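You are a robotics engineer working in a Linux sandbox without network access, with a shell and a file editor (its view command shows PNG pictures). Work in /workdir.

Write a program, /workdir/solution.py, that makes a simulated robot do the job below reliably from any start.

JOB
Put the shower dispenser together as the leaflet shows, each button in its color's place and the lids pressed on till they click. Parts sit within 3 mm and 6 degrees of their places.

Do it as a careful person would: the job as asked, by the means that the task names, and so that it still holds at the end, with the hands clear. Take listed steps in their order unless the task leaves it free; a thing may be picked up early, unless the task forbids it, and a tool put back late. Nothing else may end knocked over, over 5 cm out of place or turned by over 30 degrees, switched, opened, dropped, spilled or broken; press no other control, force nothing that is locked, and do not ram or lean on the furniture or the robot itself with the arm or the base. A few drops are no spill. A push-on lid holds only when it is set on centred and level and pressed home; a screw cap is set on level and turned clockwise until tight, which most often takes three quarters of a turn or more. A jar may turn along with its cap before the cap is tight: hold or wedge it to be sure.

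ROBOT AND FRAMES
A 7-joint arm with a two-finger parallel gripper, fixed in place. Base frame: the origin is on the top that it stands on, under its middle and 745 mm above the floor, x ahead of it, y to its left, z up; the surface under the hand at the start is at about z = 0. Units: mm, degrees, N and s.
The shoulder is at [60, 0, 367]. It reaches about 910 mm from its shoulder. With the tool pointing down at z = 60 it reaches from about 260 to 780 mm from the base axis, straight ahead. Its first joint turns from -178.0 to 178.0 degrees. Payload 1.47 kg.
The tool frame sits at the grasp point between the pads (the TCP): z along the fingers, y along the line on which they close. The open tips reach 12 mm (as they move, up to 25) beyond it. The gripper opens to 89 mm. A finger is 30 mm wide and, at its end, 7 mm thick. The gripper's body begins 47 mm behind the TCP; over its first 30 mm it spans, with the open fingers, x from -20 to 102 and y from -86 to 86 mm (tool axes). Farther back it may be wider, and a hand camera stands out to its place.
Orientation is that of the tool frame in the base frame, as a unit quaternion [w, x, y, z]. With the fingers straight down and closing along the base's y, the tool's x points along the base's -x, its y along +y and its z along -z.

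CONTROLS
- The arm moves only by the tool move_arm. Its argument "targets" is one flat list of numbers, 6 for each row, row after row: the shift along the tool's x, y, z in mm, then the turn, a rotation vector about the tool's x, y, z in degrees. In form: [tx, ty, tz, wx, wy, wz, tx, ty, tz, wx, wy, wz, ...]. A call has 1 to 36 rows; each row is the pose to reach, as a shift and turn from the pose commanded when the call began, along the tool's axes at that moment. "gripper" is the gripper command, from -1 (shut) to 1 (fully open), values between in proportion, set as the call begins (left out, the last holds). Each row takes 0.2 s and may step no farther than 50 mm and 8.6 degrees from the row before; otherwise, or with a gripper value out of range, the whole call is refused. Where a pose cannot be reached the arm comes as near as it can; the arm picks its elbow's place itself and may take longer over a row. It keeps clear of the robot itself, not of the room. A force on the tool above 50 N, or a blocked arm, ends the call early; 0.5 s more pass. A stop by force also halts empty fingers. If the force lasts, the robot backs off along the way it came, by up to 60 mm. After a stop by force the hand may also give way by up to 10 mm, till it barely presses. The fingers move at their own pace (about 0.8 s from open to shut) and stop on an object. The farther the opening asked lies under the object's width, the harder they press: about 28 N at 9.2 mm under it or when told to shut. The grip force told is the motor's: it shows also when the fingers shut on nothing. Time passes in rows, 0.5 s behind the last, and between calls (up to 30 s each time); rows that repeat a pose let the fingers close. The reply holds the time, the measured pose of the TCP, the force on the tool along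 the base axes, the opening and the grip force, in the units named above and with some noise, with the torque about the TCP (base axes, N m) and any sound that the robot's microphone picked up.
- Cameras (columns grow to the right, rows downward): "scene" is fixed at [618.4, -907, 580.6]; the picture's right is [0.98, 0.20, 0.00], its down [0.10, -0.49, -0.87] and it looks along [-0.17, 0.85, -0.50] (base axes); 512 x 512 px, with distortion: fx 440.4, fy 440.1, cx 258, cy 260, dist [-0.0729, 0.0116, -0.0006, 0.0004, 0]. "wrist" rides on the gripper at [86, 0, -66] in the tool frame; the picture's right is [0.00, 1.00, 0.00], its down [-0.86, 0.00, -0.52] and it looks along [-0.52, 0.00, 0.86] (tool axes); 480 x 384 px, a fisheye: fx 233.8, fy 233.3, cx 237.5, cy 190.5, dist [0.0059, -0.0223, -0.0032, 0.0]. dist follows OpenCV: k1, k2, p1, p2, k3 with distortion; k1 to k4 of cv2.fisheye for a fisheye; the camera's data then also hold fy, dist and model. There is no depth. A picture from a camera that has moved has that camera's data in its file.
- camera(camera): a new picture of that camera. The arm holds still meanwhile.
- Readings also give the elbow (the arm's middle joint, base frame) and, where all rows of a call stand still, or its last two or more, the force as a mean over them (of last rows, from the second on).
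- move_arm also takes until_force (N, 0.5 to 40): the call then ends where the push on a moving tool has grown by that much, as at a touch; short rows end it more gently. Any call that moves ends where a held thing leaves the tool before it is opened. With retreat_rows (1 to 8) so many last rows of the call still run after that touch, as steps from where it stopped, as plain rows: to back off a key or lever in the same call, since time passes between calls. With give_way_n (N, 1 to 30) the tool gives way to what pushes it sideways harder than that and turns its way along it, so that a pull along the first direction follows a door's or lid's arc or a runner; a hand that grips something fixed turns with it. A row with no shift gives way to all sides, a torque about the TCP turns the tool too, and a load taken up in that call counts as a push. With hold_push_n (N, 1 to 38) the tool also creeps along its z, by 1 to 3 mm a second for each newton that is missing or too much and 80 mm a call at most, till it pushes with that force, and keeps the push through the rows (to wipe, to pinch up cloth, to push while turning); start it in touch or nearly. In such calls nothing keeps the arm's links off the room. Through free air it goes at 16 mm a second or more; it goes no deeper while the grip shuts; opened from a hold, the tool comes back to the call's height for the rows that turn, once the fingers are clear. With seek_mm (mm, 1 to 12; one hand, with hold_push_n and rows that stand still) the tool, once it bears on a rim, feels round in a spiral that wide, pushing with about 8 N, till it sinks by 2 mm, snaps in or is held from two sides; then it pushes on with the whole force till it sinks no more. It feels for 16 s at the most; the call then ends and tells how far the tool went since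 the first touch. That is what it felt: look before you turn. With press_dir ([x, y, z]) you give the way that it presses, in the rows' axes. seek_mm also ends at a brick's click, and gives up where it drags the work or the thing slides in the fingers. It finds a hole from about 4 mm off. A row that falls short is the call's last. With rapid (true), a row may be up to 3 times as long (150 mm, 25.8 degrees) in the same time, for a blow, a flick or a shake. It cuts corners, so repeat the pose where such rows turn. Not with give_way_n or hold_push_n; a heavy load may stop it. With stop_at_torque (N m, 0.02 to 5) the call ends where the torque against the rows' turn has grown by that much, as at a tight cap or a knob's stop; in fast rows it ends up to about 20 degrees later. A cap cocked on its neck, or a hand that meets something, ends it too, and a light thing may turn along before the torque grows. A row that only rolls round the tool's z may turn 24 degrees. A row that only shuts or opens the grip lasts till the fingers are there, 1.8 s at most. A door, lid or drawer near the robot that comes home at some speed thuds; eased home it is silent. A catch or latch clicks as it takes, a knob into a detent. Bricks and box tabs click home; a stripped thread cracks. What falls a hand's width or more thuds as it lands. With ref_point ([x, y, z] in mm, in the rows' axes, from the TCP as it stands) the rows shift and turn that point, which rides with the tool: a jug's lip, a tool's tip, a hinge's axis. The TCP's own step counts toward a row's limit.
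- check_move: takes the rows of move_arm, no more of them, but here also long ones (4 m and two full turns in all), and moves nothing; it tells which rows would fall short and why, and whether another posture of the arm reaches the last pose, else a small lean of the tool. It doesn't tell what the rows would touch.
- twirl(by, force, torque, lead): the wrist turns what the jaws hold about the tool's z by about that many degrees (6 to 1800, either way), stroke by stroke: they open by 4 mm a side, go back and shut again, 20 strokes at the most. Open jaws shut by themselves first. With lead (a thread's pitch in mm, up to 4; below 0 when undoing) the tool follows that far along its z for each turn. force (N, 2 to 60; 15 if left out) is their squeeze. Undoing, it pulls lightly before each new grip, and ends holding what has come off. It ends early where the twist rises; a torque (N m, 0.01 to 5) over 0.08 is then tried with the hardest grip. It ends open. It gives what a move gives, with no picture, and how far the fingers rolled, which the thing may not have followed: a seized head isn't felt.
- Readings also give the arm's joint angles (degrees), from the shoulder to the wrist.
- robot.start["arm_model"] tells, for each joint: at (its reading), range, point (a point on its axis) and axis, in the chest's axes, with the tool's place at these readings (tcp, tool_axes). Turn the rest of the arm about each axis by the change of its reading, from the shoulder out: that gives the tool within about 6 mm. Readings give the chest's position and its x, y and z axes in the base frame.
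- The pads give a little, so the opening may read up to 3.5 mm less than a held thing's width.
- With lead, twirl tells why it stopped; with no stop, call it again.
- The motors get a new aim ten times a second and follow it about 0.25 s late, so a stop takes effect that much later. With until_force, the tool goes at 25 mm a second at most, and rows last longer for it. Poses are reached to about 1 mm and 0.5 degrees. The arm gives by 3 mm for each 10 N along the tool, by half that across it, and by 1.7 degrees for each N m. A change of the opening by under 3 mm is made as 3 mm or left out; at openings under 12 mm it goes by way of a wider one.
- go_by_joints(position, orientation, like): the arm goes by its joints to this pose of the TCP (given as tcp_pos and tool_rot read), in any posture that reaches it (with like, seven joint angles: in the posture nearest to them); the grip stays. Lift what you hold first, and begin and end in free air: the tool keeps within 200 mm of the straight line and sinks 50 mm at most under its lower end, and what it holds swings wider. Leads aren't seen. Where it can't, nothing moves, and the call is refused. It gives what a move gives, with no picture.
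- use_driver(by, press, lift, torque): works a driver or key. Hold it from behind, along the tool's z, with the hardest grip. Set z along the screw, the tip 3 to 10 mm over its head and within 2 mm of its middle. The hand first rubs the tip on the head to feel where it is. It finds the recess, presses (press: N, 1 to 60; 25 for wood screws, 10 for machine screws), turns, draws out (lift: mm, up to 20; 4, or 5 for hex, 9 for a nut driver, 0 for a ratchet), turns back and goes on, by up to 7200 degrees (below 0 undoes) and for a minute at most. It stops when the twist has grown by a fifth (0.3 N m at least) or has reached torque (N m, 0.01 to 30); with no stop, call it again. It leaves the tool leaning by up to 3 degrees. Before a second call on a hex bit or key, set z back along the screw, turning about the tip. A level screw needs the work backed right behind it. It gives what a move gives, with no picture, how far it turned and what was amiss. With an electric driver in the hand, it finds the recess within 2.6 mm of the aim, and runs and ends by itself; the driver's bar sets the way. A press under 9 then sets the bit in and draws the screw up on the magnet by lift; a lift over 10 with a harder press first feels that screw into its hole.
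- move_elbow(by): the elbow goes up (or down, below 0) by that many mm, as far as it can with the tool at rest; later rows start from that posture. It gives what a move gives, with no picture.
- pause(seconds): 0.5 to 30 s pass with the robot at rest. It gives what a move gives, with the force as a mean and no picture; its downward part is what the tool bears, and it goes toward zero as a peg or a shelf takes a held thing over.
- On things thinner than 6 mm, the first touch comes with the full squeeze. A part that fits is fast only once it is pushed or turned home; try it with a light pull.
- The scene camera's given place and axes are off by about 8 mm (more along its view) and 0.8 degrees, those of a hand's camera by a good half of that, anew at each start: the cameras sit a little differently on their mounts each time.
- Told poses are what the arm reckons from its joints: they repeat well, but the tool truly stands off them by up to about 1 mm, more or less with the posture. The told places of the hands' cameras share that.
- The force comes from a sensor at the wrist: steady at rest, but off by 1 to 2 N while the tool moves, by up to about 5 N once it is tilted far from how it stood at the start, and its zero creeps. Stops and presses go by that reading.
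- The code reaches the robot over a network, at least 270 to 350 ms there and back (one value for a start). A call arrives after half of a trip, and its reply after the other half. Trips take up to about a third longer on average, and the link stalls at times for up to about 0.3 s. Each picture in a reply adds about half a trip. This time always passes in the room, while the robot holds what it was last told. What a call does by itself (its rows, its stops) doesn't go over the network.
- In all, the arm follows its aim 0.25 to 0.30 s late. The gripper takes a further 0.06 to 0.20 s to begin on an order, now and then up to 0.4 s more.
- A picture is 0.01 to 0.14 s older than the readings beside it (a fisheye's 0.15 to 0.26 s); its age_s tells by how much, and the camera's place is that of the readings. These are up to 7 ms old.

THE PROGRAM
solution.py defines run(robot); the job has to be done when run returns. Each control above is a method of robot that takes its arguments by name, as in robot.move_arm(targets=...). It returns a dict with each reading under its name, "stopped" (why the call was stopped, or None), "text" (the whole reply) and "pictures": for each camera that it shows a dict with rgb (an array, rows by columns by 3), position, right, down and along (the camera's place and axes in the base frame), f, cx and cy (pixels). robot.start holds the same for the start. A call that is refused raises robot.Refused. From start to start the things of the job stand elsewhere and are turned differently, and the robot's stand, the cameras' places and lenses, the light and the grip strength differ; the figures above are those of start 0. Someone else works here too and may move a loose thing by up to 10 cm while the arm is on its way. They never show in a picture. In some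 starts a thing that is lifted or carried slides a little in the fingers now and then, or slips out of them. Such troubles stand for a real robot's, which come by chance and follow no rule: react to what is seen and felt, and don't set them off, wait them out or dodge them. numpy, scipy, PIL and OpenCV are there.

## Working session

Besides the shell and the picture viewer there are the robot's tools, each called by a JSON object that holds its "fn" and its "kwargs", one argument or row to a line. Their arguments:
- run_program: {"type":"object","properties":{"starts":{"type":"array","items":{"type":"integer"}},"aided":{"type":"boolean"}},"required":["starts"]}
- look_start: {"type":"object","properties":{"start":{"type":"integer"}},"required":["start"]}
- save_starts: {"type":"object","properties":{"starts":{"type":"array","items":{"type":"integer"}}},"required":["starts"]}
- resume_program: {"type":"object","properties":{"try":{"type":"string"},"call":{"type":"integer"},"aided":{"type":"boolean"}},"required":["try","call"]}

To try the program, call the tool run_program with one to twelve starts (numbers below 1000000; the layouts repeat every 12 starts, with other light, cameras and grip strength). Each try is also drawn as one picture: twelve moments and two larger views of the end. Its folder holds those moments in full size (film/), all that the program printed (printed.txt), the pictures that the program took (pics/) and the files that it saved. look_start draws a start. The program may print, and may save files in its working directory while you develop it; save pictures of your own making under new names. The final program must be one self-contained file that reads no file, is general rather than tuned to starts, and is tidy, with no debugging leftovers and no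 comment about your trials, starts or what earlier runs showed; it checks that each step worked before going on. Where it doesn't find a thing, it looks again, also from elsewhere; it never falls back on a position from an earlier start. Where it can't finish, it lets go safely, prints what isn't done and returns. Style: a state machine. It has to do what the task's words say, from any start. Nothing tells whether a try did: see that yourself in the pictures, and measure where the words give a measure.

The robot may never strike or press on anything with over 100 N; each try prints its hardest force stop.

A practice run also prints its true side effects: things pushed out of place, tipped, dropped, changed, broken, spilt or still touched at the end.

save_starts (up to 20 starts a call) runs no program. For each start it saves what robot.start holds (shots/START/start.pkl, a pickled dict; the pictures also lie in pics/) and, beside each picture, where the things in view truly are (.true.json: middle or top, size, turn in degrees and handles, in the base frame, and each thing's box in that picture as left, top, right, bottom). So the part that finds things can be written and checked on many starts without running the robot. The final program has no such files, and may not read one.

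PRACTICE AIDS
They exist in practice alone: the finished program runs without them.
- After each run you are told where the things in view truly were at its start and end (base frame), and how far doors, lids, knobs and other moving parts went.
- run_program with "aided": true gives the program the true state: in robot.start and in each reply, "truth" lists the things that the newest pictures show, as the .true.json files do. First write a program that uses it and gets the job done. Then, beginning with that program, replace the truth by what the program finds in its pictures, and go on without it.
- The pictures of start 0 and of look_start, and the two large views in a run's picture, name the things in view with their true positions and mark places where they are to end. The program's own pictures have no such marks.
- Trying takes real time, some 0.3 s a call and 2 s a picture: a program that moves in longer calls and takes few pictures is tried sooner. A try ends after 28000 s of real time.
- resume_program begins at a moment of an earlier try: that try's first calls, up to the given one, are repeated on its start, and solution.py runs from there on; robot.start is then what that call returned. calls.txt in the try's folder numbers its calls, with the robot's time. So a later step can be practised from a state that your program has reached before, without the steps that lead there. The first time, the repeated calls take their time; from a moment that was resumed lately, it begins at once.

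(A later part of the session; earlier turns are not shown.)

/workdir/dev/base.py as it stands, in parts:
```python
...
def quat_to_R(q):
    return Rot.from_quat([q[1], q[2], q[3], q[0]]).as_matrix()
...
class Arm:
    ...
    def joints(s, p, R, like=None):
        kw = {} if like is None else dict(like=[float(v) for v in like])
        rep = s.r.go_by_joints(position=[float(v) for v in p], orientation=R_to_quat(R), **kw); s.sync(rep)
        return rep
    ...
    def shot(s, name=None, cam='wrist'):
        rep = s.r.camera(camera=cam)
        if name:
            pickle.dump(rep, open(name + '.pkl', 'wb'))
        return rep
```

{"fn": "run_program", "kwargs": {
  "starts": [9],
  "aided": true
}}

```text
start 9: the program ran to its end; ended at 18 s after 14 calls; force stops 0; side effects: none; picture: runs/003_start9/film.png
truly, at the start (base frame, mm): dispenser stand middle [338.0, 213.0, 61.0], turned -86.0 degrees; pump middle [159.0, 208.0, 21.0], turned 11.0 degrees; orange button middle [-14.0, 229.0, 15.0], turned 179.0 degrees; soap chamber middle [540.0, 50.0, 45.0], turned -144.0 degrees; pump middle [45.0, 277.0, 21.0], turned 176.0 degrees; purple button middle [144.0, 287.0, 15.0], turned -11.0 degrees; soap chamber middle [575.0, 458.0, 45.0], turned -94.0 degrees; pump middle [-79.0, 288.0, 21.0], turned 171.0 degrees; green button middle [196.0, 370.0, 15.0], turned 79.0 degrees; soap chamber middle [534.0, 300.0, 45.0], turned -53.0 degrees; chamber lid middle [374.0, 414.0, 11.0], turned -8.0 degrees; chamber lid middle [718.0, 281.0, 11.0], turned -10.0 degrees; chamber lid middle [798.0, 388.0, 11.0], turned -35.0 degrees; leaflet middle [91.0, 534.0, 133.0], turned 1.0 degrees
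truly, at the end (base frame, mm): dispenser stand middle [338.0, 213.0, 61.0], turned -86.0 degrees; pump middle [159.0, 208.0, 21.0], turned 11.0 degrees; soap chamber middle [540.0, 50.0, 45.0], turned -144.0 degrees; pump middle [45.0, 277.0, 21.0], turned 176.0 degrees; purple button middle [144.0, 287.0, 15.0], turned -11.0 degrees; soap chamber middle [575.0, 458.0, 45.0], turned -94.0 degrees; pump middle [-79.0, 288.0, 21.0], turned 171.0 degrees; green button middle [196.0, 370.0, 15.0], turned 79.0 degrees; soap chamber middle [534.0, 300.0, 45.0], turned -53.0 degrees; chamber lid middle [374.0, 414.0, 11.0], turned -8.0 degrees; chamber lid middle [718.0, 281.0, 11.0], turned -10.0 degrees; chamber lid middle [798.0, 388.0, 11.0], turned -35.0 degrees; leaflet middle [91.0, 534.0, 133.0], turned 1.0 degrees
s allow a turn about the tool's z of: [280.0, -60.0]
chest position: [0.0, -0.0, 367.0]
chest axes: [[1.0, 0.0001, 0.0], [-0.0001, 1.0, 0.0], [0.0, 0.0, 1.0]] []
[100.         423.57380664 267.23404993] time_s: 7.9
tcp_pos: [100.4, 423.8, 266.7]
tool_rot: [0.182, -0.682, 0.685, 0.183]
ft_force: [-0.3, 0.1, 0.3]
ft_torque: [-0.05, -0.04, -0.01]
width: 88.7
finger_force: 0.1
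joint angles: [115.1, -20.2, -37.1, 157.4, -29.6, 10.9, -165.4]
elbow: [115.0, -43.0, 656.0]
joints allow a turn about the tool's z of: [360.0, -40.0]
chest position: [0.0, -0.0, 367.0]
chest axes: [[1.0, 0.0, 0.0], [0.0, 1.0, 0.0], [0.0, 0.0, 1.0]] []
[200.         423.57380664 267.23404993] time_s: 10.0
tcp_pos: [199.7, 423.6, 267.1]
tool_rot: [0.181, -0.683, 0.684, 0.182]
ft_force: [-0.2, 0.2, 0.3]
ft_torque: [-0.06, -0.05, -0.01]
width: 88.7
finger_force: 0.0
joint angles: [131.2, -27.3, -68.3, 150.9, -40.4, 16.3, -174.0]
elbow: [174.2, -56.0, 636.3]
joints allow a turn about the tool's z of: [360.0, -20.0]
chest position: [0.0, -0.0, 367.0]
chest axes: [[1.0, 0.0, 0.0], [0.0, 1.0, 0.0], [0.0, 0.0, 1.0]] []
[-1.33486719e-14  4.09882926e+02  1.79180038e+02] time_s: 12.7
tcp_pos: [-0.1, 408.7, 178.7]
tool_rot: [-0.127, 0.696, -0.696, -0.123]
ft_force: [0.0, 0.0, 0.1]
ft_torque: [0.0, -0.01, 0.0]
width: 88.7
finger_force: 0.0
joint angles: [144.6, -2.7, -50.5, 155.5, -31.4, 6.9, -145.8]
elbow: [67.1, 44.1, 660.9]
joints allow a turn about the tool's z of: [320.0, -30.0]
chest position: [0.0, -0.0, 367.0]
chest axes: [[1.0, 0.0, 0.0], [0.0, 1.0, 0.0], [0.0, 0.0, 1.0]] []
[100.         409.88292604 179.18003791] time_s: 14.8
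tcp_pos: [101.2, 410.8, 179.1]
tool_rot: [-0.122, 0.697, -0.695, -0.125]
ft_force: [-0.1, 0.1, 0.1]
ft_torque: [-0.02, -0.05, 0.0]
width: 88.7
finger_force: 0.0
joint angles: [151.0, -5.7, -71.1, 156.6, -14.8, 5.7, -176.6]
elbow: [94.9, 37.1, 660.1]
joints allow a turn about the tool's z of: [360.0, -40.0]
chest position: [0.0, -0.0, 367.0]
chest axes: [[1.0, 0.0, 0.0], [0.0, 1.0, 0.0], [0.0, 0.0, 1.0]] []
[200.         409.88292604 179.18003791] time_s: 17.0
tcp_pos: [199.4, 410.3, 179.3]
tool_rot: [-0.122, 0.698, -0.695, -0.121]
ft_force: [-0.1, 0.0, 0.2]
ft_torque: [-0.01, -0.04, -0.01]
width: 88.7
finger_force: 0.1
joint angles: [162.5, -17.1, -100.4, 149.9, -36.2, 11.7, -176.5]
elbow: [165.9, 21.0, 644.2]
joints allow a turn about the tool's z of: [360.0, -20.0]
chest position: [0.0, -0.0, 367.0]
chest axes: [[1.0, 0.0, 0.0], [0.0, 1.0, 0.0], [0.0, 0.0, 1.0]] []
```

```bash
cd /workdir; ls -R runs/003_start9 | head -80; head -c 3000 runs/003_start9/printed.txt; cat runs/003_start9/calls.txt
```

```text
runs/003_start9:
calls.txt
film
film.png
leaf0.pkl
leaf1.pkl
leaf2.pkl
leaf3.pkl
leaf4.pkl
leaf5.pkl
leaf6.pkl
pics
printed.txt
solution.py

runs/003_start9/film:
00_0s.png
01_0s.png
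02_6s.png
03_6s.png
04_6s.png
05_6s.png
06_13s.png
07_13s.png
08_13s.png
09_13s.png
10_18s.png
11_18s.png

runs/003_start9/pics:
000_scene.json
000_scene.png
000_wrist.json
000_wrist.png
002_wrist.json
002_wrist.png
005_wrist.json
005_wrist.png
007_wrist.json
007_wrist.png
009_wrist.json
009_wrist.png
012_wrist.json
012_wrist.png
014_wrist.json
014_wrist.png
016_wrist.json
016_wrist.png
/workdir/runs/003_start9 ['.link', 'solution.py', 'printed.txt', 'pics'] True
[{'name': 'dispenser stand', 'centre': [338.0, 213.0, 61.0], 'size': [240.0, 130.0, 122.0], 'yaw': -86.0, 'tilt': 0, 'foot_top_z': [0.0, 122.0]}, {'name': 'pump', 'centre': [159.0, 208.0, 21.0], 'size': [40.0, 68.0, 42.0], 'yaw': 11.0, 'tilt': 0, 'foot_top_z': [0.0, 42.0]}, {'name': 'orange button', 'centre': [-14.0, 229.0, 15.0], 'size': [44.0, 16.0, 30.0], 'yaw': 179.0, 'tilt': 0, 'foot_top_z': [0.0, 30.0]}, {'name': 'soap chamber', 'centre': [540.0, 50.0, 45.0], 'size': [52.0, 62.0, 90.0], 'yaw': -144.0, 'tilt': 0, 'foot_top_z': [0.0, 90.0]}, {'name': 'pump', 'centre': [45.0, 277.0, 21.0], 'size': [40.0, 68.0, 42.0], 'yaw': 176.0, 'tilt': 0, 'foot_top_z': [0.0, 42.0]}, {'name': 'purple button', 'centre': [144.0, 287.0, 15.0], 'size': [44.0, 16.0, 30.0], 'yaw': -11.0, 'tilt': 0, 'foot_top_z': [0.0, 30.0]}, {'name': 'soap chamber', 'centre': [575.0, 458.0, 45.0], 'size': [52.0, 62.0, 90.0], 'yaw': -94.0, 'tilt': 0, 'foot_top_z': [0.0, 90.0]}, {'name': 'pump', 'centre': [-79.0, 288.0, 21.0], 'size': [40.0, 68.0, 42.0], 'yaw': 171.0, 'tilt': 0, 'foot_top_z': [0.0, 42.0]}, {'name': 'green button', 'centre': [196.0, 370.0, 15.0], 'size': [44.0, 16.0, 30.0], 'yaw': 79.0, 'tilt': 0, 'foot_top_z': [0.0, 30.0]}, {'name': 'soap chamber', 'centre': [534.0, 300.0, 45.0], 'size': [52.0, 62.0, 90.0], 'yaw': -53.0, 'tilt': 0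, 'foot_top_z': [0.0, 90.0]}, {'name': 'chamber lid', 'centre': [374.0, 414.0, 11.0], 'size': [53.0, 53.0, 21.0], 'yaw': -8.0, 'tilt': 0, 'foot_top_z': [0.0, 21.0]}, {'name': 'chamber lid', 'centre': [718.0, 281.0, 11.0], 'size': [53.0, 53.0, 21.0], 'yaw': -10.0, 'tilt': 0, 'foot_top_z': [0.0, 21.0]}, {'name': 'chamber lid', 'centre': [798.0, 388.0, 11.0], 'size': [53.0, 53.0, 21.0], 'yaw': -35.0, 'tilt': 0, 'foot_top_z': [0.0, 21.0]}, {'name': 'leaflet', 'centre': [91.0, 534.0, 133.0], 'size': [420.0, 193.0, 265.0], 'yaw': 1.0, 'tilt': 0, 'foot_top_z': [0.0, 265.0]}]
[ 91.         318.48559059 285.17217941] time_s: 3.4
tcp_pos: [90.9, 318.9, 285.2]
tool_rot: [0.184, -0.682, 0.683, 0.184]
ft_force: [-0.3, 0.2, 0.3]
ft_torque: [-0.05, -0.06, -0.02]
width: 88.7
finger_force: 0.1
joint angles: [96.8, -52.5, -20.9, 174.9, -24.7, 27.3, -171.4]
elbow: [103.1, -199.0, 584.0]
joints allow a turn about the tool's z of: [360.0, -30.0]
chest position: [0.0, -0.0, 367.0]
chest axes: [[1.0, 0.0, 0.0], [0.0, 1.0, 0.0], [0.0, 0.0, 1.0]] []
[-1.69700239e-14  4.23573807e+02  2.67234050e+02] time_s: 5.7
tcp_pos: [-0.0, 422.9, 267.3]
tool_rot: [-0.183, 0.684, -0.682, -0.183]
ft_force: [0.0, -0.3, 0.3]
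ft_torque: [0.03, -0.03, -0.01]
width: 88.7
finger_force: 0.1
joint angles: [107.4, -17.1, -12.5, 156.9, -30.8, 11.4, -146.9]
elbow: [82.0, -31.9, 662.1]
joints allow a turn about the tool's z of: [280.0, -60.0]
chest position: [0.0, -0.0, 367.0]
chest axes: [[1.0, 0.0001, 0.0], [-0.0001, 1.0, 0.0], [0.0, 0.0, 1.0]] []
[100.         423.57380664 267.23404993] time_s: 7.9
tcp_pos: [1001 3.4 s move_arm
2 3.7 s camera
3 5.7 s move_arm
4 6.0 s camera
5 7.9 s move_arm
6 8.2 s camera
7 10.0 s move_arm
8 10.3 s camera
9 12.7 s move_arm
10 13.0 s camera
11 14.8 s move_arm
12 15.2 s camera
13 17.0 s move_arm
14 17.3 s camera
```

View /workdir/runs/003_start9/film.png

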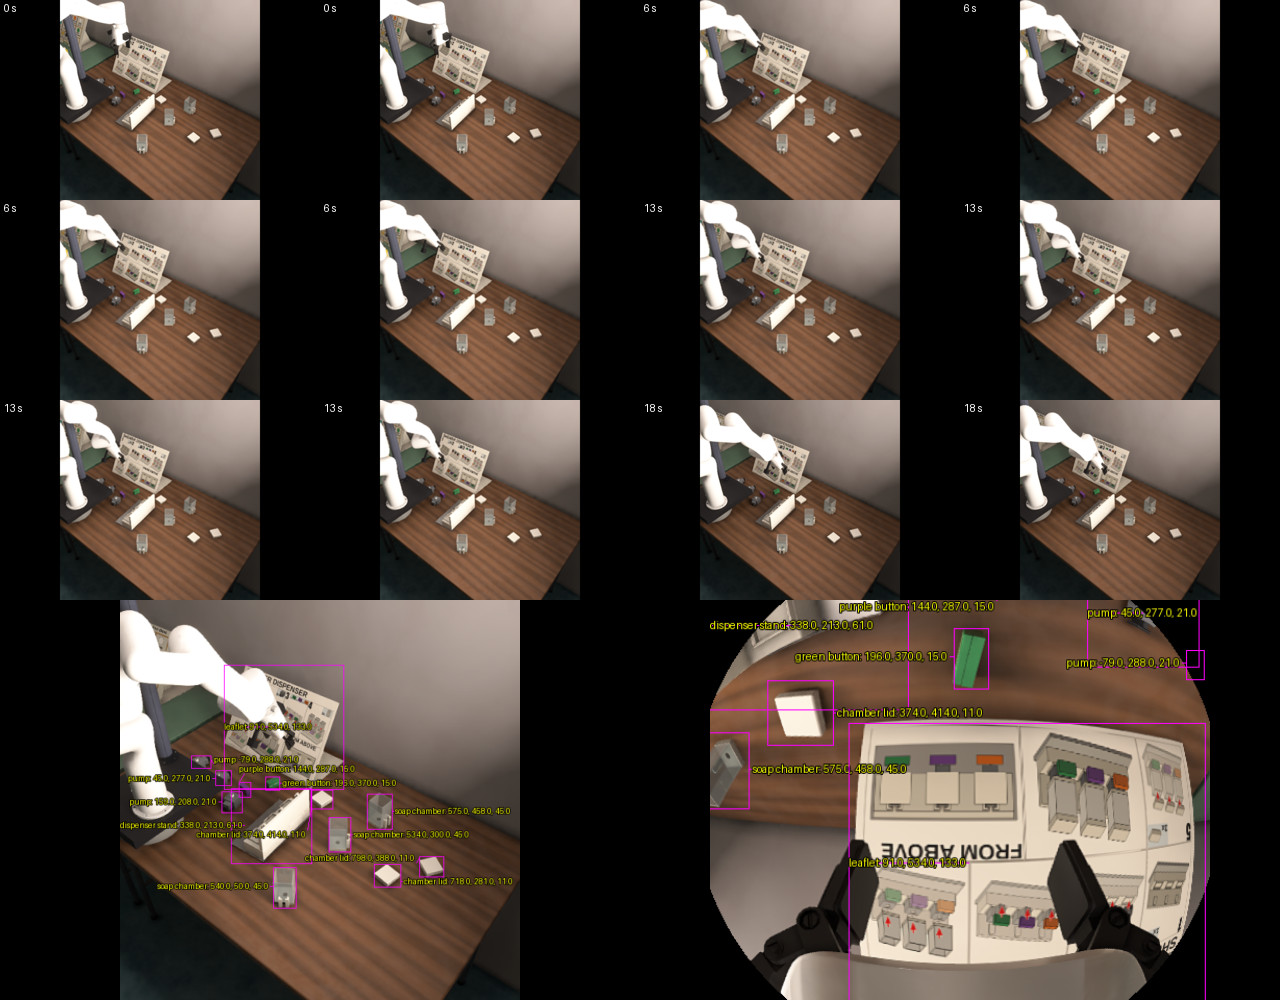

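```bash
cd /workdir; cat > dev/cam.py <<'E'
import numpy as np, cv2
class Cam:
    def __init__(s, pic):
        s.rgb = np.asarray(pic['rgb']); s.pos = np.array(pic['position'], float)
        M = np.array([pic['right'], pic['down'], pic['along']], float)
        u, _, vt = np.linalg.svd(M); s.M = u @ vt
        s.fx = pic['f']; s.fy = pic.get('fy', pic['f']); s.cx = pic['cx']; s.cy = pic['cy']
        s.k = np.array(pic.get('dist', np.zeros(5)), float); s.fish = pic.get('model') == 'fisheye'
    def project(s, P):
        c = (np.asarray(P, float) - s.pos) @ s.M.T
        x, y, z = c[..., 0], c[..., 1], c[..., 2]; k = s.k
        if s.fish:
            r = np.hypot(x, y) + 1e-9; t = np.arctan2(r, z); t2 = t * t
            d = t * (1 + t2 * (k[0] + t2 * (k[1] + t2 * (k[2] + t2 * k[3])))) / r
            d = np.where(t > 1.35, 1e3, d)
            u, v = x * d, y * d
        else:
            z = np.maximum(z, 1e-3); a, b = x / z, y / z; r2 = np.minimum(a * a + b * b, 2)
            g = 1 + r2 * (k[0] + r2 * (k[1] + r2 * k[4]))
            u = a * g + 2 * k[2] * a * b + k[3] * (r2 + 2 * a * a); v = b * g + k[2] * (r2 + 2 * b * b) + 2 * k[3] * a * b
        return np.stack([s.fx * u + s.cx, s.fy * v + s.cy], -1)
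    def warp(s, o, ex, ey, w, h, res):
        gx, gy = np.meshgrid(np.arange(w) * res, np.arange(h) * res)
        P = np.array(o, float) + gx[..., None] * np.array(ex) + gy[..., None] * np.array(ey)
        uv = s.project(P).astype(np.float32)
        return cv2.remap(s.rgb, uv[..., 0], uv[..., 1], cv2.INTER_CUBIC)
E
cat > tmp/l.py <<'E'
import sys; sys.path.insert(0,'dev')
from cam import *
import pickle
ims=[]
t=np.radians(25)
up=np.array([0,np.sin(t),np.cos(t)])
for k in range(7):
    c=Cam(pickle.load(open(f'runs/003_start9/leaf{k}.pkl','rb'))['pictures']['wrist'])
    o=np.array([91-220,440,0])+up*300
    ims.append(c.warp(o,[1,0,0],-up,1320,900,1/3)[:,:,::-1])
    cv2.imwrite(f'tmp/leaf{k}.png',ims[-1])
E
python3 tmp/l.py
```

```text
(no output)
```

View /workdir/tmp/leaf2.png

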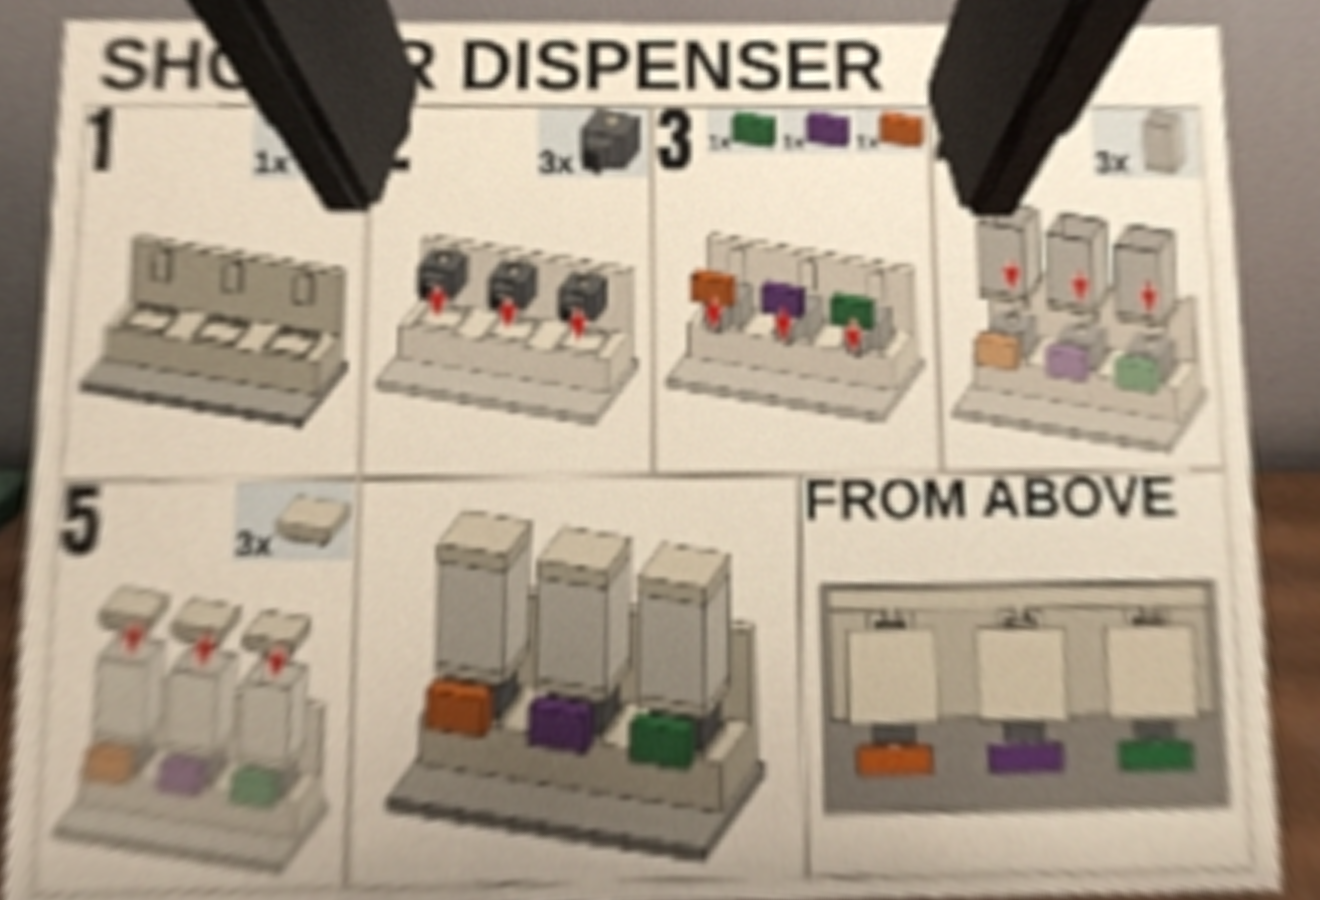

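View /workdir/tmp/leaf5.png

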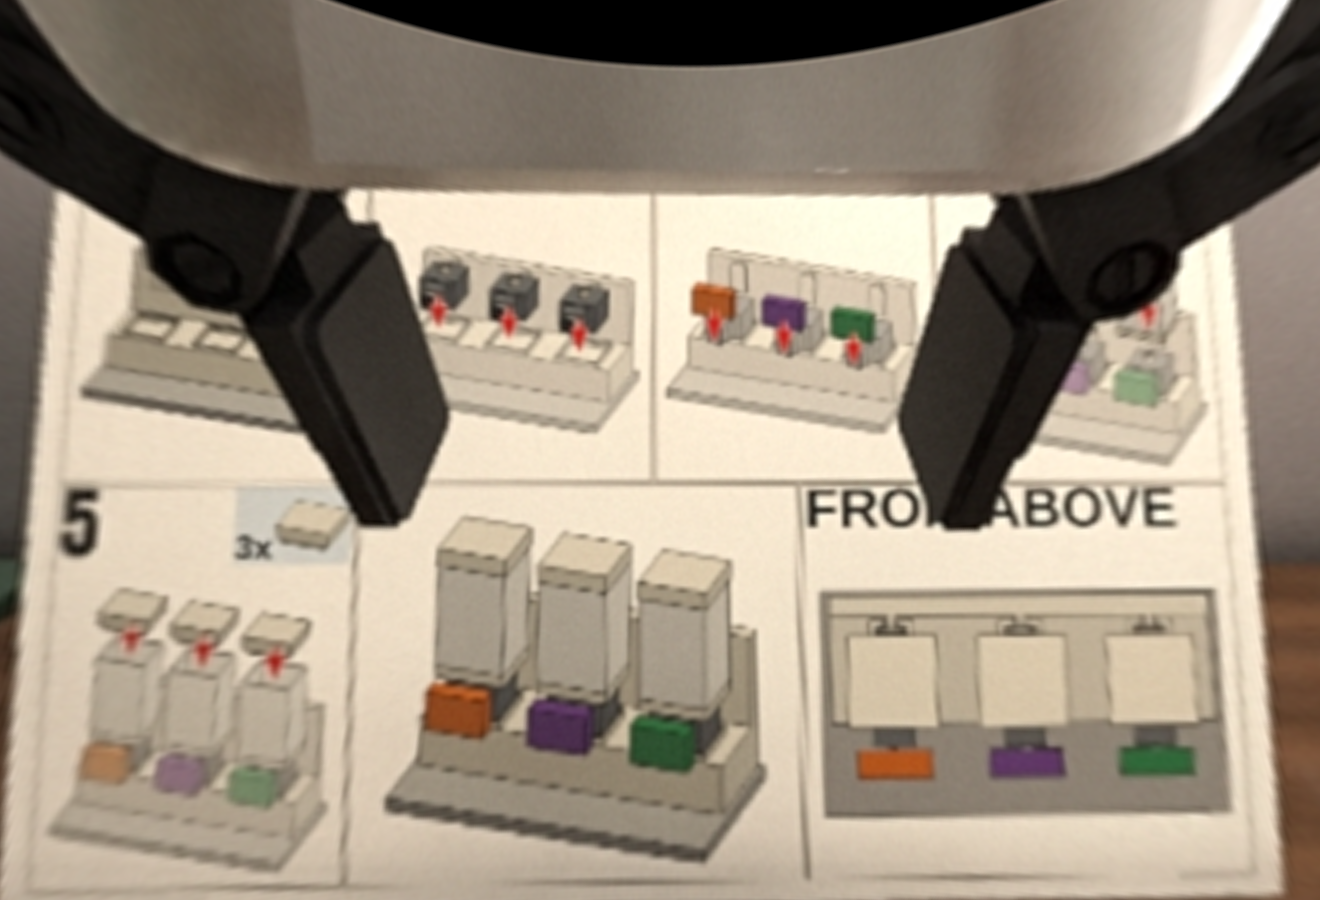

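```bash
cd /workdir; cat > tmp/l.py <<'E'
import sys; sys.path.insert(0,'dev')
from cam import *
import pickle
ims=[]
for s in [0,2,4,5,6,7,9,11]:
    d=pickle.load(open(f'shots/{s}/start.pkl','rb'))
    c=Cam(d['pictures']['scene'])
    im=c.warp([-300,300,100],[1,0,0],[0,-1,0],400,400,1.5)[:,:,::-1].copy()
    im=(255*(im/255.)**0.6).astype(np.uint8)
    for g in range(0,400,67): 
        pass
    for v in range(-300,301,100):
        cv2.line(im,(int((v+300)/1.5),0),(int((v+300)/1.5),400),(0,255,255) if v else (0,0,255),1)
        cv2.line(im,(0,int((300-v)/1.5)),(400,int((300-v)/1.5)),(0,255,255) if v else (0,0,255),1)
    ims.append(im)
cv2.imwrite('tmp/a.png',np.vstack([np.hstack(ims[:4]),np.hstack(ims[4:])]))
for s in [0,3,7]:
    print(pickle.load(open(f'shots/{s}/start.pkl','rb'))['arm_model'])
E
python3 tmp/l.py
```

```text
{'at': [-93.6, -50.9, 72.88, 130.88, 49.82, 76.11, 134.45], 'range': [[-175.0, 175.0], [-116.0, 118.0], [-175.0, 175.0], [-3.0, 181.0], [-175.0, 175.0], [-95.0, 178.0], [-175.0, 175.0]], 'point': [[60.0, 0.0, 0.0], [60.0, 0.0, 0.0], [74.3, 226.9, 184.8], [123.7, 214.1, 196.8], [407.4, 9.9, 163.2], [407.4, 9.9, 163.2], [460.7, -44.3, 66.2]], 'axis': [[0.0, 0.0, 1.0], [0.998, -0.0628, 0.0], [0.0488, 0.7745, 0.6306], [0.3317, 0.583, -0.7417], [0.6805, -0.6924, -0.24], [0.7132, 0.701, 0.0], [0.0001, -0.0001, -1.0]], 'slides': [False, False, False, False, False, False, False], 'tcp': [460.7, -44.4, -83.6], 'tool_axes': [[-1.0, -0.001, -0.0001], [-0.001, 1.0, -0.0001], [0.0001, -0.0001, -1.0]]}
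{'at': [-61.59, -11.49, 4.3, 137.19, 1.05, 54.26, 121.98], 'range': [[-175.0, 175.0], [-116.0, 118.0], [-175.0, 175.0], [-3.0, 181.0], [-175.0, 175.0], [-95.0, 178.0], [-175.0, 175.0]], 'point': [[60.0, 0.0, 0.0], [60.0, 0.0, 0.0], [32.2, 51.3, 287.2], [60.1, 8.1, 297.6], [232.7, -265.3, 160.5], [232.7, -265.3, 160.5], [273.0, -329.8, 63.5]], 'axis': [[0.0, 0.0, 1.0], [0.8795, 0.4758, 0.0], [-0.0947, 0.1751, 0.98], [0.8421, 0.5391, -0.0149], [0.4303, -0.6883, -0.584], [0.8479, 0.5301, -0.0001], [0.0, -0.0001, -1.0]], 'slides': [False, False, False, False, False, False, False], 'tcp': [273.0, -329.8, -86.3], 'tool_axes': [[-1.0, -0.0007, 0.0], [-0.0007, 1.0, -0.0001], [0.0, -0.0001, -1.0]]}
{'at': [76.82, 0.58, 6.03, 112.16, -0.08, 67.27, -97.11], 'range': [[-175.0, 175.0], [-116.0, 118.0], [-175.0, 175.0], [-3.0, 181.0], [-175.0, 175.0], [-95.0, 178.0], [-175.0, 175.0]], 'point': [[60.0, 0.0, 0.0], [60.0, 0.0, 0.0], [60.7, 2.9, 293.0], [67.2, 55.0, 292.5], [110.1, 398.1, 231.6], [110.1, 398.1, 231.6], [119.6, 473.5, 134.6]], 'axis': [[0.0, 0.0, 1.0], [-0.9737, 0.228, 0.0], [0.0023, 0.0098, 1.0], [-0.9922, 0.1244, 0.0011], [0.1143, 0.9152, -0.3865], [-0.9923, 0.1238, -0.0002], [0.0002, -0.0002, -1.0]], 'slides': [False, False, False, False, False, False, False], 'tcp': [119.6, 473.5, -15.2], 'tool_axes': [[-1.0, 0.0, -0.0002], [0.0, 1.0, -0.0002], [0.0002, -0.0002, -1.0]]}
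```

View /workdir/tmp/a.png

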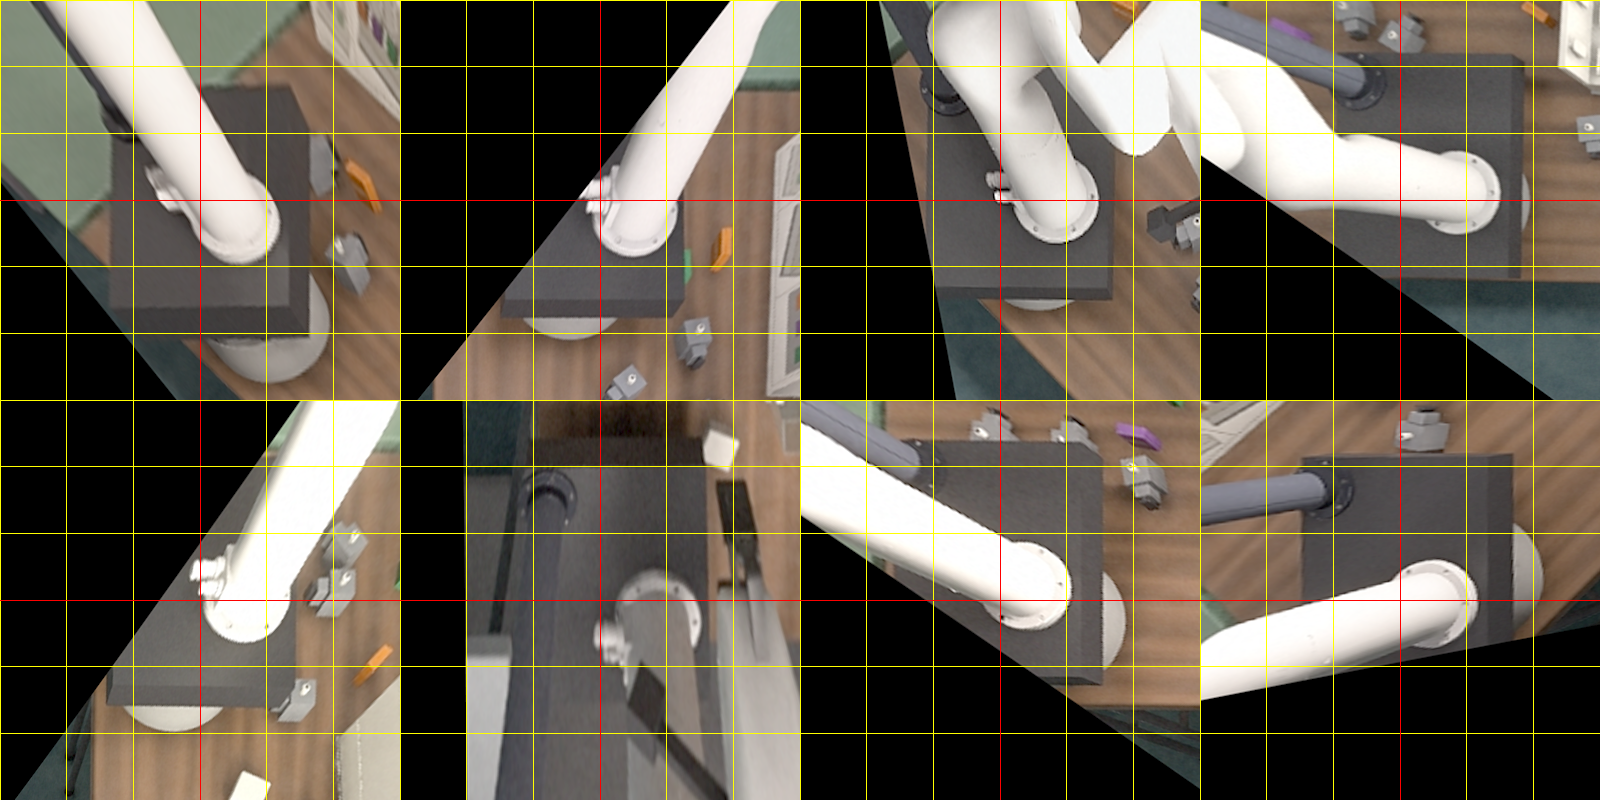

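```bash
cd /workdir; cat > dev/kin.py <<'E'
import numpy as np
SHOULDER = np.array([60.0, 0.0, 367.0])
UPPER, ELBOW_OUT, FORE_OUT, FORE, WRIST_OUT, HAND = 293.0, 52.5, 77.5, 342.5, 76.0, 246.8
Q_LOW = np.array([-175, -116, -175, -3, -175, -95, -175.0])
Q_HIGH = np.array([175, 118, 175, 181, 175, 178, 175.0])
def rot(axis, deg):
    a = np.radians(np.asarray(deg, float)); c, s = np.cos(a), np.sin(a)
    i, j = (axis + 1) % 3, (axis + 2) % 3
    R = np.zeros(a.shape + (3, 3))
    R[..., axis, axis] = 1; R[..., i, i] = c; R[..., j, j] = c; R[..., i, j] = -s; R[..., j, i] = s
    return R
FLIP = np.diag([1.0, -1.0, -1.0])
def forward(q):
    q = np.asarray(q, float)
    R3 = rot(2, q[..., 0]) @ rot(1, q[..., 1]) @ rot(2, q[..., 2])
    elbow = SHOULDER + R3 @ [ELBOW_OUT, 0, UPPER]
    R4 = R3 @ rot(1, -q[..., 3])
    wrist = elbow + R4 @ [FORE_OUT, 0, -FORE]
    R6 = R4 @ rot(2, -q[..., 4]) @ rot(1, q[..., 5])
    tcp = wrist + R6 @ [WRIST_OUT, 0, -HAND]
    R = R6 @ rot(2, -q[..., 6]) @ FLIP
    return tcp, R, elbow, wrist, R3, R4, R6
def wrap(a):
    return (np.asarray(a) + 180.0) % 360.0 - 180.0
def inverse(p, R, q7=np.arange(-170, 171, 5.0)):
    """All postures that reach the pose, for a sweep of the last joint."""
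    R6 = R @ FLIP @ rot(2, q7)
    v = p - R6 @ [WRIST_OUT, 0, -HAND] - SHOULDER
    d = np.linalg.norm(v, axis=1)
    a, b = np.hypot(ELBOW_OUT, UPPER), np.hypot(FORE_OUT, FORE)
    c = (a * a + b * b - d * d) / (2 * a * b)
    ok = np.abs(c) < 1
    q7, R6, v, d, c = q7[ok], R6[ok], v[ok], d[ok], c[ok]
    q4 = np.degrees(np.arccos(c) - np.arctan2(ELBOW_OUT, UPPER) - np.arctan2(FORE_OUT, FORE))
    E = rot(1, -q4)
    local = (np.array([ELBOW_OUT, 0, UPPER]) + E @ [FORE_OUT, 0, -FORE]) / d[:, None]
    side = np.cross([0, 1.0, 0], local)
    along, across = (E[:, :, 2] * local).sum(1), (E[:, :, 2] * side).sum(1)
    n = v / d[:, None]
    y6 = R6[:, :, 1]
    yn = (y6 * n).sum(1)
    e1 = y6 - yn[:, None] * n
    m = np.linalg.norm(e1, axis=1) + 1e-9
    e1 /= m[:, None]
    e2 = np.cross(n, e1)
    k = -along * yn / (across * m)
    out = []
    for sign in (1, -1):
        s = k[:, None] * e1 + sign * np.sqrt(np.maximum(1 - k * k, 0))[:, None] * e2
        R3 = np.stack([s, np.cross(n, s), n], -1) @ np.stack([side, np.cross(local, side), local], -2)
        Wm = np.swapaxes(R3 @ E, 1, 2) @ R6
        q5 = -np.degrees(np.arctan2(-Wm[:, 0, 1], Wm[:, 1, 1]))
        q6 = np.degrees(np.arctan2(-Wm[:, 2, 0], Wm[:, 2, 2]))
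        q2 = np.degrees(np.arccos(np.clip(R3[:, 2, 2], -1, 1)))
        q1 = np.degrees(np.arctan2(R3[:, 1, 2], R3[:, 0, 2]))
        q3 = np.degrees(np.arctan2(R3[:, 2, 1], -R3[:, 2, 0]))
        good = np.abs(k) <= 1
        out.append(np.stack([q1, q2, q3, q4, q5, q6, q7], 1)[good])
        out.append(np.stack([wrap(q1 + 180), -q2, wrap(q3 + 180), q4, q5, q6, q7], 1)[good])
    q = np.concatenate(out)
    return q[((q > Q_LOW) & (q < Q_HIGH)).all(1)]
E
cat > tmp/l.py <<'E'
import sys; sys.path.insert(0,'dev')
from kin import *
from base import quat_to_R
import pickle
np.set_printoptions(precision=1,suppress=True,linewidth=150)
for s in [0,1,3,7]:
    d=pickle.load(open(f'shots/{s}/start.pkl','rb'))
    q=d['arm_model']['at']
    f=forward(q); print(f[0],d['tcp_pos'],f[2],d['elbow'],f[3]-[0,0,367]); print(np.round(f[1],3).ravel())
    print(q, inverse(f[0],f[1],np.array([q[6]])))
E
python3 tmp/l.py
```

```text
[571.6 416.8 695.4] [460.9, -44.3, 283.4] [123.7 214.1 563.8] [124.0, 213.8, 564.0] [333.7 382.  422.7]
[-0.2 -0.6  0.8 -0.9  0.4  0.  -0.4 -0.7 -0.6]
[-93.6, -50.9, 72.88, 130.88, 49.82, 76.11, 134.45] [[  57.9   72.2 -173.6  130.9  130.2  109.2  134.4]
 [-122.1  -72.2    6.4  130.9  130.2  109.2  134.4]
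 [  86.4   50.9 -107.1  130.9   49.8   76.1  134.4]
 [ -93.6  -50.9   72.9  130.9   49.8   76.1  134.4]]
[ 271.  -356.3  967. ] [391.4, -9.9, 359.1] [ -12.1 -148.4  614.8] [-11.9, -148.2, 614.9] [  22.  -298.3  563.5]
[-0.   0.2  1.   0.7  0.7 -0.1 -0.7  0.7 -0.1]
[51.76, -40.6, -42.17, 136.77, -26.61, 77.14, -156.36] [[ -68.8   42.  -141.6  136.8 -153.4  117.  -156.4]
 [ 111.2  -42.    38.4  136.8 -153.4  117.  -156.4]
 [-128.2   40.6  137.8  136.8  -26.6   77.1 -156.4]
 [  51.8  -40.6  -42.2  136.8  -26.6   77.1 -156.4]]
[ 257.8 -283.6 1092. ] [273.0, -329.6, 280.5] [ 60.1   8.1 664.6] [60.0, 8.0, 665.1] [124.7 -83.6 630.3]
[-0.7  0.5  0.6 -0.5  0.2 -0.8 -0.5 -0.8  0.1]
[-61.59, -11.49, 4.3, 137.19, 1.05, 54.26, 121.98] [[-61.6 -11.5   4.3 137.2   1.   54.3 122. ]]
[131.9 567.7 734. ] [119.8, 473.5, 351.8] [ 67.2  55.  659.5] [67.1, 55.0, 659.0] [103.5 342.7 490.5]
[-1.  -0.   0.1  0.   0.7  0.7 -0.1  0.7 -0.7]
[76.82, 0.58, 6.03, 112.16, -0.08, 67.27, -97.11] [[  76.8    0.6    6.   112.2   -0.1   67.3  -97.1]
 [-103.2   -0.6 -174.   112.2   -0.1   67.3  -97.1]]
```

```bash
cd /workdir; sed -i 's/R4 = R3 @ rot(1, -q\[..., 3\])/R4 = R3 @ rot(1, q[..., 3] - 180)/; s/    E = rot(1, -q4)/    E = rot(1, -q4)\n    q4 = 180 - q4/' dev/kin.py; python3 tmp/l.py
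```

```text
[460.7 -44.3 283.3] [460.9, -44.3, 283.4] [123.7 214.1 563.8] [124.0, 213.8, 564.0] [407.4   9.9 163.1]
[-1. -0.  0. -0.  1.  0. -0.  0. -1.]
[-93.6, -50.9, 72.88, 130.88, 49.82, 76.11, 134.45] [[  86.4   50.9 -107.1  130.9   49.8   76.1  134.4]
 [ -93.6  -50.9   72.9  130.9   49.8   76.1  134.4]]
[391.5  -9.8 359.2] [391.4, -9.9, 359.1] [ -12.1 -148.4  614.8] [-11.9, -148.2, 614.9] [321.9 -40.2 239. ]
[-1.  0. -0.  0.  1.  0.  0.  0. -1.]
[51.76, -40.6, -42.17, 136.77, -26.61, 77.14, -156.36] [[-128.2   40.6  137.8  136.8  -26.6   77.1 -156.4]
 [  51.8  -40.6  -42.2  136.8  -26.6   77.1 -156.4]]
[ 273.  -329.8  280.7] [273.0, -329.6, 280.5] [ 60.1   8.1 664.6] [60.0, 8.0, 665.1] [ 232.7 -265.3  160.5]
[-1. -0.  0. -0.  1. -0. -0. -0. -1.]
[-61.59, -11.49, 4.3, 137.19, 1.05, 54.26, 121.98] [[-61.6 -11.5   4.3 137.2   1.1  54.3 122. ]]
[119.7 473.5 351.7] [119.8, 473.5, 351.8] [ 67.2  55.  659.5] [67.1, 55.0, 659.0] [110.2 398.1 231.6]
[-1.  0.  0.  0.  1. -0. -0. -0. -1.]
[76.82, 0.58, 6.03, 112.16, -0.08, 67.27, -97.11] [[  76.8    0.6    6.   112.2   -0.1   67.3  -97.1]
 [-103.2   -0.6 -174.   112.2   -0.1   67.3  -97.1]]
```

```bash
cd /workdir; cat > dev/t2.py <<'E'
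def best_q(p, R):
    q = inverse(np.array(p), R)
    if not len(q): return None
    f = forward(q)
    cost = -f[2][:, 2] + 2 * np.maximum(0, 25 - np.minimum(q - Q_LOW, Q_HIGH - q)).sum(1) + 0.3 * np.abs(q[:, 2]) + 0.3*np.abs(q[:,4])
    return q[np.argmin(cost)]
def run(robot):
    a = Arm(robot)
    sc = robot.start['pictures']['scene']
    al, dn, rt = [np.array(sc[k]) for k in ('along', 'down', 'right')]
    P = np.array(sc['position']) + al * 330 + dn * 90
    for k, x in enumerate([al, rt, -al]):
        R = np.stack([x, np.cross(dn, x), dn], 1)
        u,_,vt=np.linalg.svd(R); R=u@vt
        q = best_q(P, R); print(k, P, q)
        if q is None: continue
        a.joints(P, R, q)
        for g in ([1, 0.45, 0.17, -0.1, -0.6, -1] if k == 0 else [1, 0.0]):
            rep = robot.move_arm(targets=[0.0] * 24, gripper=g)
            print(g, rep['width'])
            a.shot('g%d_%d' % (k, round(rep['width'])), 'scene')
            if k == 0: a.shot('w%d_%d' % (k, round(rep['width'])))
E
cat dev/base.py dev/kin.py dev/t2.py > solution.py
```

```text
(no output)
```

{"fn": "run_program", "kwargs": {
  "starts": [5]
}}

```text
start 5: the program ran to its end; ended at 41 s after 29 calls; force stops 0; side effects: none; picture: runs/004_start5/film.png
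truly, at the start (base frame, mm): dispenser stand middle [287.0, 301.0, 61.0], turned 88.0 degrees; pump middle [230.0, 106.0, 21.0], turned 7.0 degrees; orange button middle [130.0, 315.0, 15.0], turned 148.0 degrees; soap chamber middle [570.0, 506.0, 45.0], turned -50.0 degrees; pump middle [-184.0, 304.0, 21.0], turned 11.0 degrees; purple button middle [-298.0, 284.0, 15.0], turned -24.0 degrees; soap chamber middle [543.0, 362.0, 45.0], turned -61.0 degrees; pump middle [-95.0, 280.0, 21.0], turned 149.0 degrees; green button middle [165.0, 398.0, 15.0], turned -95.0 degrees; soap chamber middle [594.0, 221.0, 45.0], turned -142.0 degrees; chamber lid middle [452.0, 3.0, 11.0], turned -52.0 degrees; chamber lid middle [356.0, 55.0, 11.0], turned 171.0 degrees; chamber lid middle [419.0, 193.0, 11.0], turned -132.0 degrees
truly, at the end (base frame, mm): pump middle [230.0, 106.0, 21.0], turned 7.0 degrees; soap chamber middle [570.0, 506.0, 45.0], turned -50.0 degrees; pump middle [-184.0, 304.0, 21.0], turned 11.0 degrees; purple button middle [-298.0, 284.0, 15.0], turned -24.0 degrees; soap chamber middle [543.0, 362.0, 45.0], turned -61.0 degrees; pump middle [-95.0, 280.0, 21.0], turned 149.0 degrees; soap chamber middle [594.0, 221.0, 45.0], turned -142.0 degrees; chamber lid middle [452.0, 3.0, 11.0], turned -52.0 degrees; chamber lid middle [356.0, 55.0, 11.0], turned 171.0 degrees; chamber lid middle [419.0, 193.0, 11.0], turned -132.0 degrees
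0 [613.605 -40.653 628.938] [   5.62521784   -5.10359069    6.9986089    94.68926966  -54.33971847
   68.19339952 -105.        ]
1 88.9
0.45 64.7
0.17 52.0
-0.1 40.0
-0.6 17.9
-1 0.0
1 [613.605 -40.653 628.938] [  5.55010945  -5.1043848    7.06862203  94.69039661 -54.33437066
  68.18888398 -15.        ]
1 88.9
0.0 44.5
2 [613.605 -40.653 628.938] [  5.62521784  -5.10359069   6.9986089   94.68926966 -54.33971847
  68.19339952  75.        ]
1 88.9
0.0 43.9
```

```bash
cd /workdir; cat > tmp/l.py <<'E'
import sys; sys.path.insert(0,'dev')
from cam import *
from base import quat_to_R
import pickle,glob
ims=[]
for n in ['g0_89','g0_65','g0_52','g0_18','g2_44','g1_89']:
    d=pickle.load(open(f'runs/004_start5/{n}.pkl','rb'))
    c=Cam(d['pictures']['scene'])
    if 'tcp_pos' not in d: print(d.keys())
    p=np.array(d['tcp_pos']);R=quat_to_R(d['tool_rot'])
    e=R[:,0] if n[1]=='1' else R[:,1]
    im=c.warp(p-e*130-R[:,2]*250,e,R[:,2],520,580,0.5)[:,:,::-1].copy()
    im=(255*(im/255.)**0.7).astype(np.uint8)
    o=im.copy()
    for v in range(-120,121,20): cv2.line(o,((v+130)*2,0),((v+130)*2,580),(0,200,200) if v%100 else (0,0,255),1)
    for v in range(-240,41,20): cv2.line(o,(0,(v+250)*2),(520,(v+250)*2),(0,200,200) if v%100 else (0,0,255),1)
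    ims.append(cv2.addWeighted(im,.65,o,.35,0))
cv2.imwrite('tmp/a.png',np.vstack([np.hstack(ims[:3]),np.hstack(ims[3:])]))
E
python3 tmp/l.py
```

```text
dict_keys(['stopped', 'text', 'taken', 'pictures'])Traceback (most recent call last):
  File "/workdir/tmp/l.py", line 10, in <module>
    p=np.array(d['tcp_pos']);R=quat_to_R(d['tool_rot'])
               ~^^^^^^^^^^^
KeyError: 'tcp_pos'
```

View /workdir/tmp/a.png

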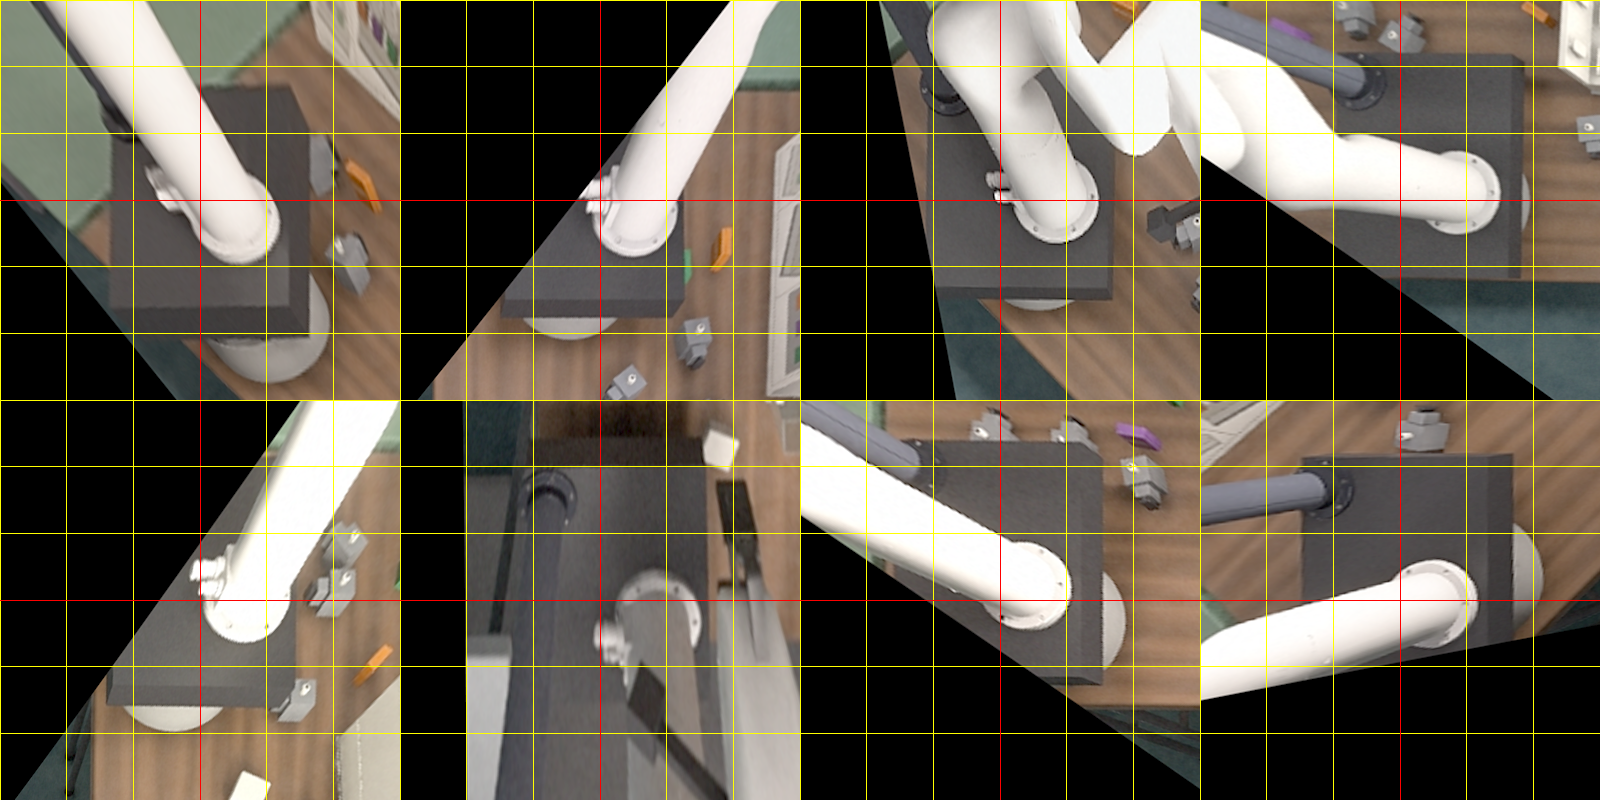

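```bash
cd /workdir; python3 - <<'E'
s=open('tmp/l.py').read()
s=s.replace("    if 'tcp_pos' not in d: print(d.keys())\n    p=np.array(d['tcp_pos']);R=quat_to_R(d['tool_rot'])\n","    rt,dn,al=c.M; p=c.pos+al*330+dn*90; x=[al,rt,-al][int(n[1])]; R=np.stack([x,np.cross(dn,x),dn],1)\n")
s+="print(d['text'],d['taken'])"
open('tmp/l.py','w').write(s)
E
python3 tmp/l.py
```

```text
taken 
```

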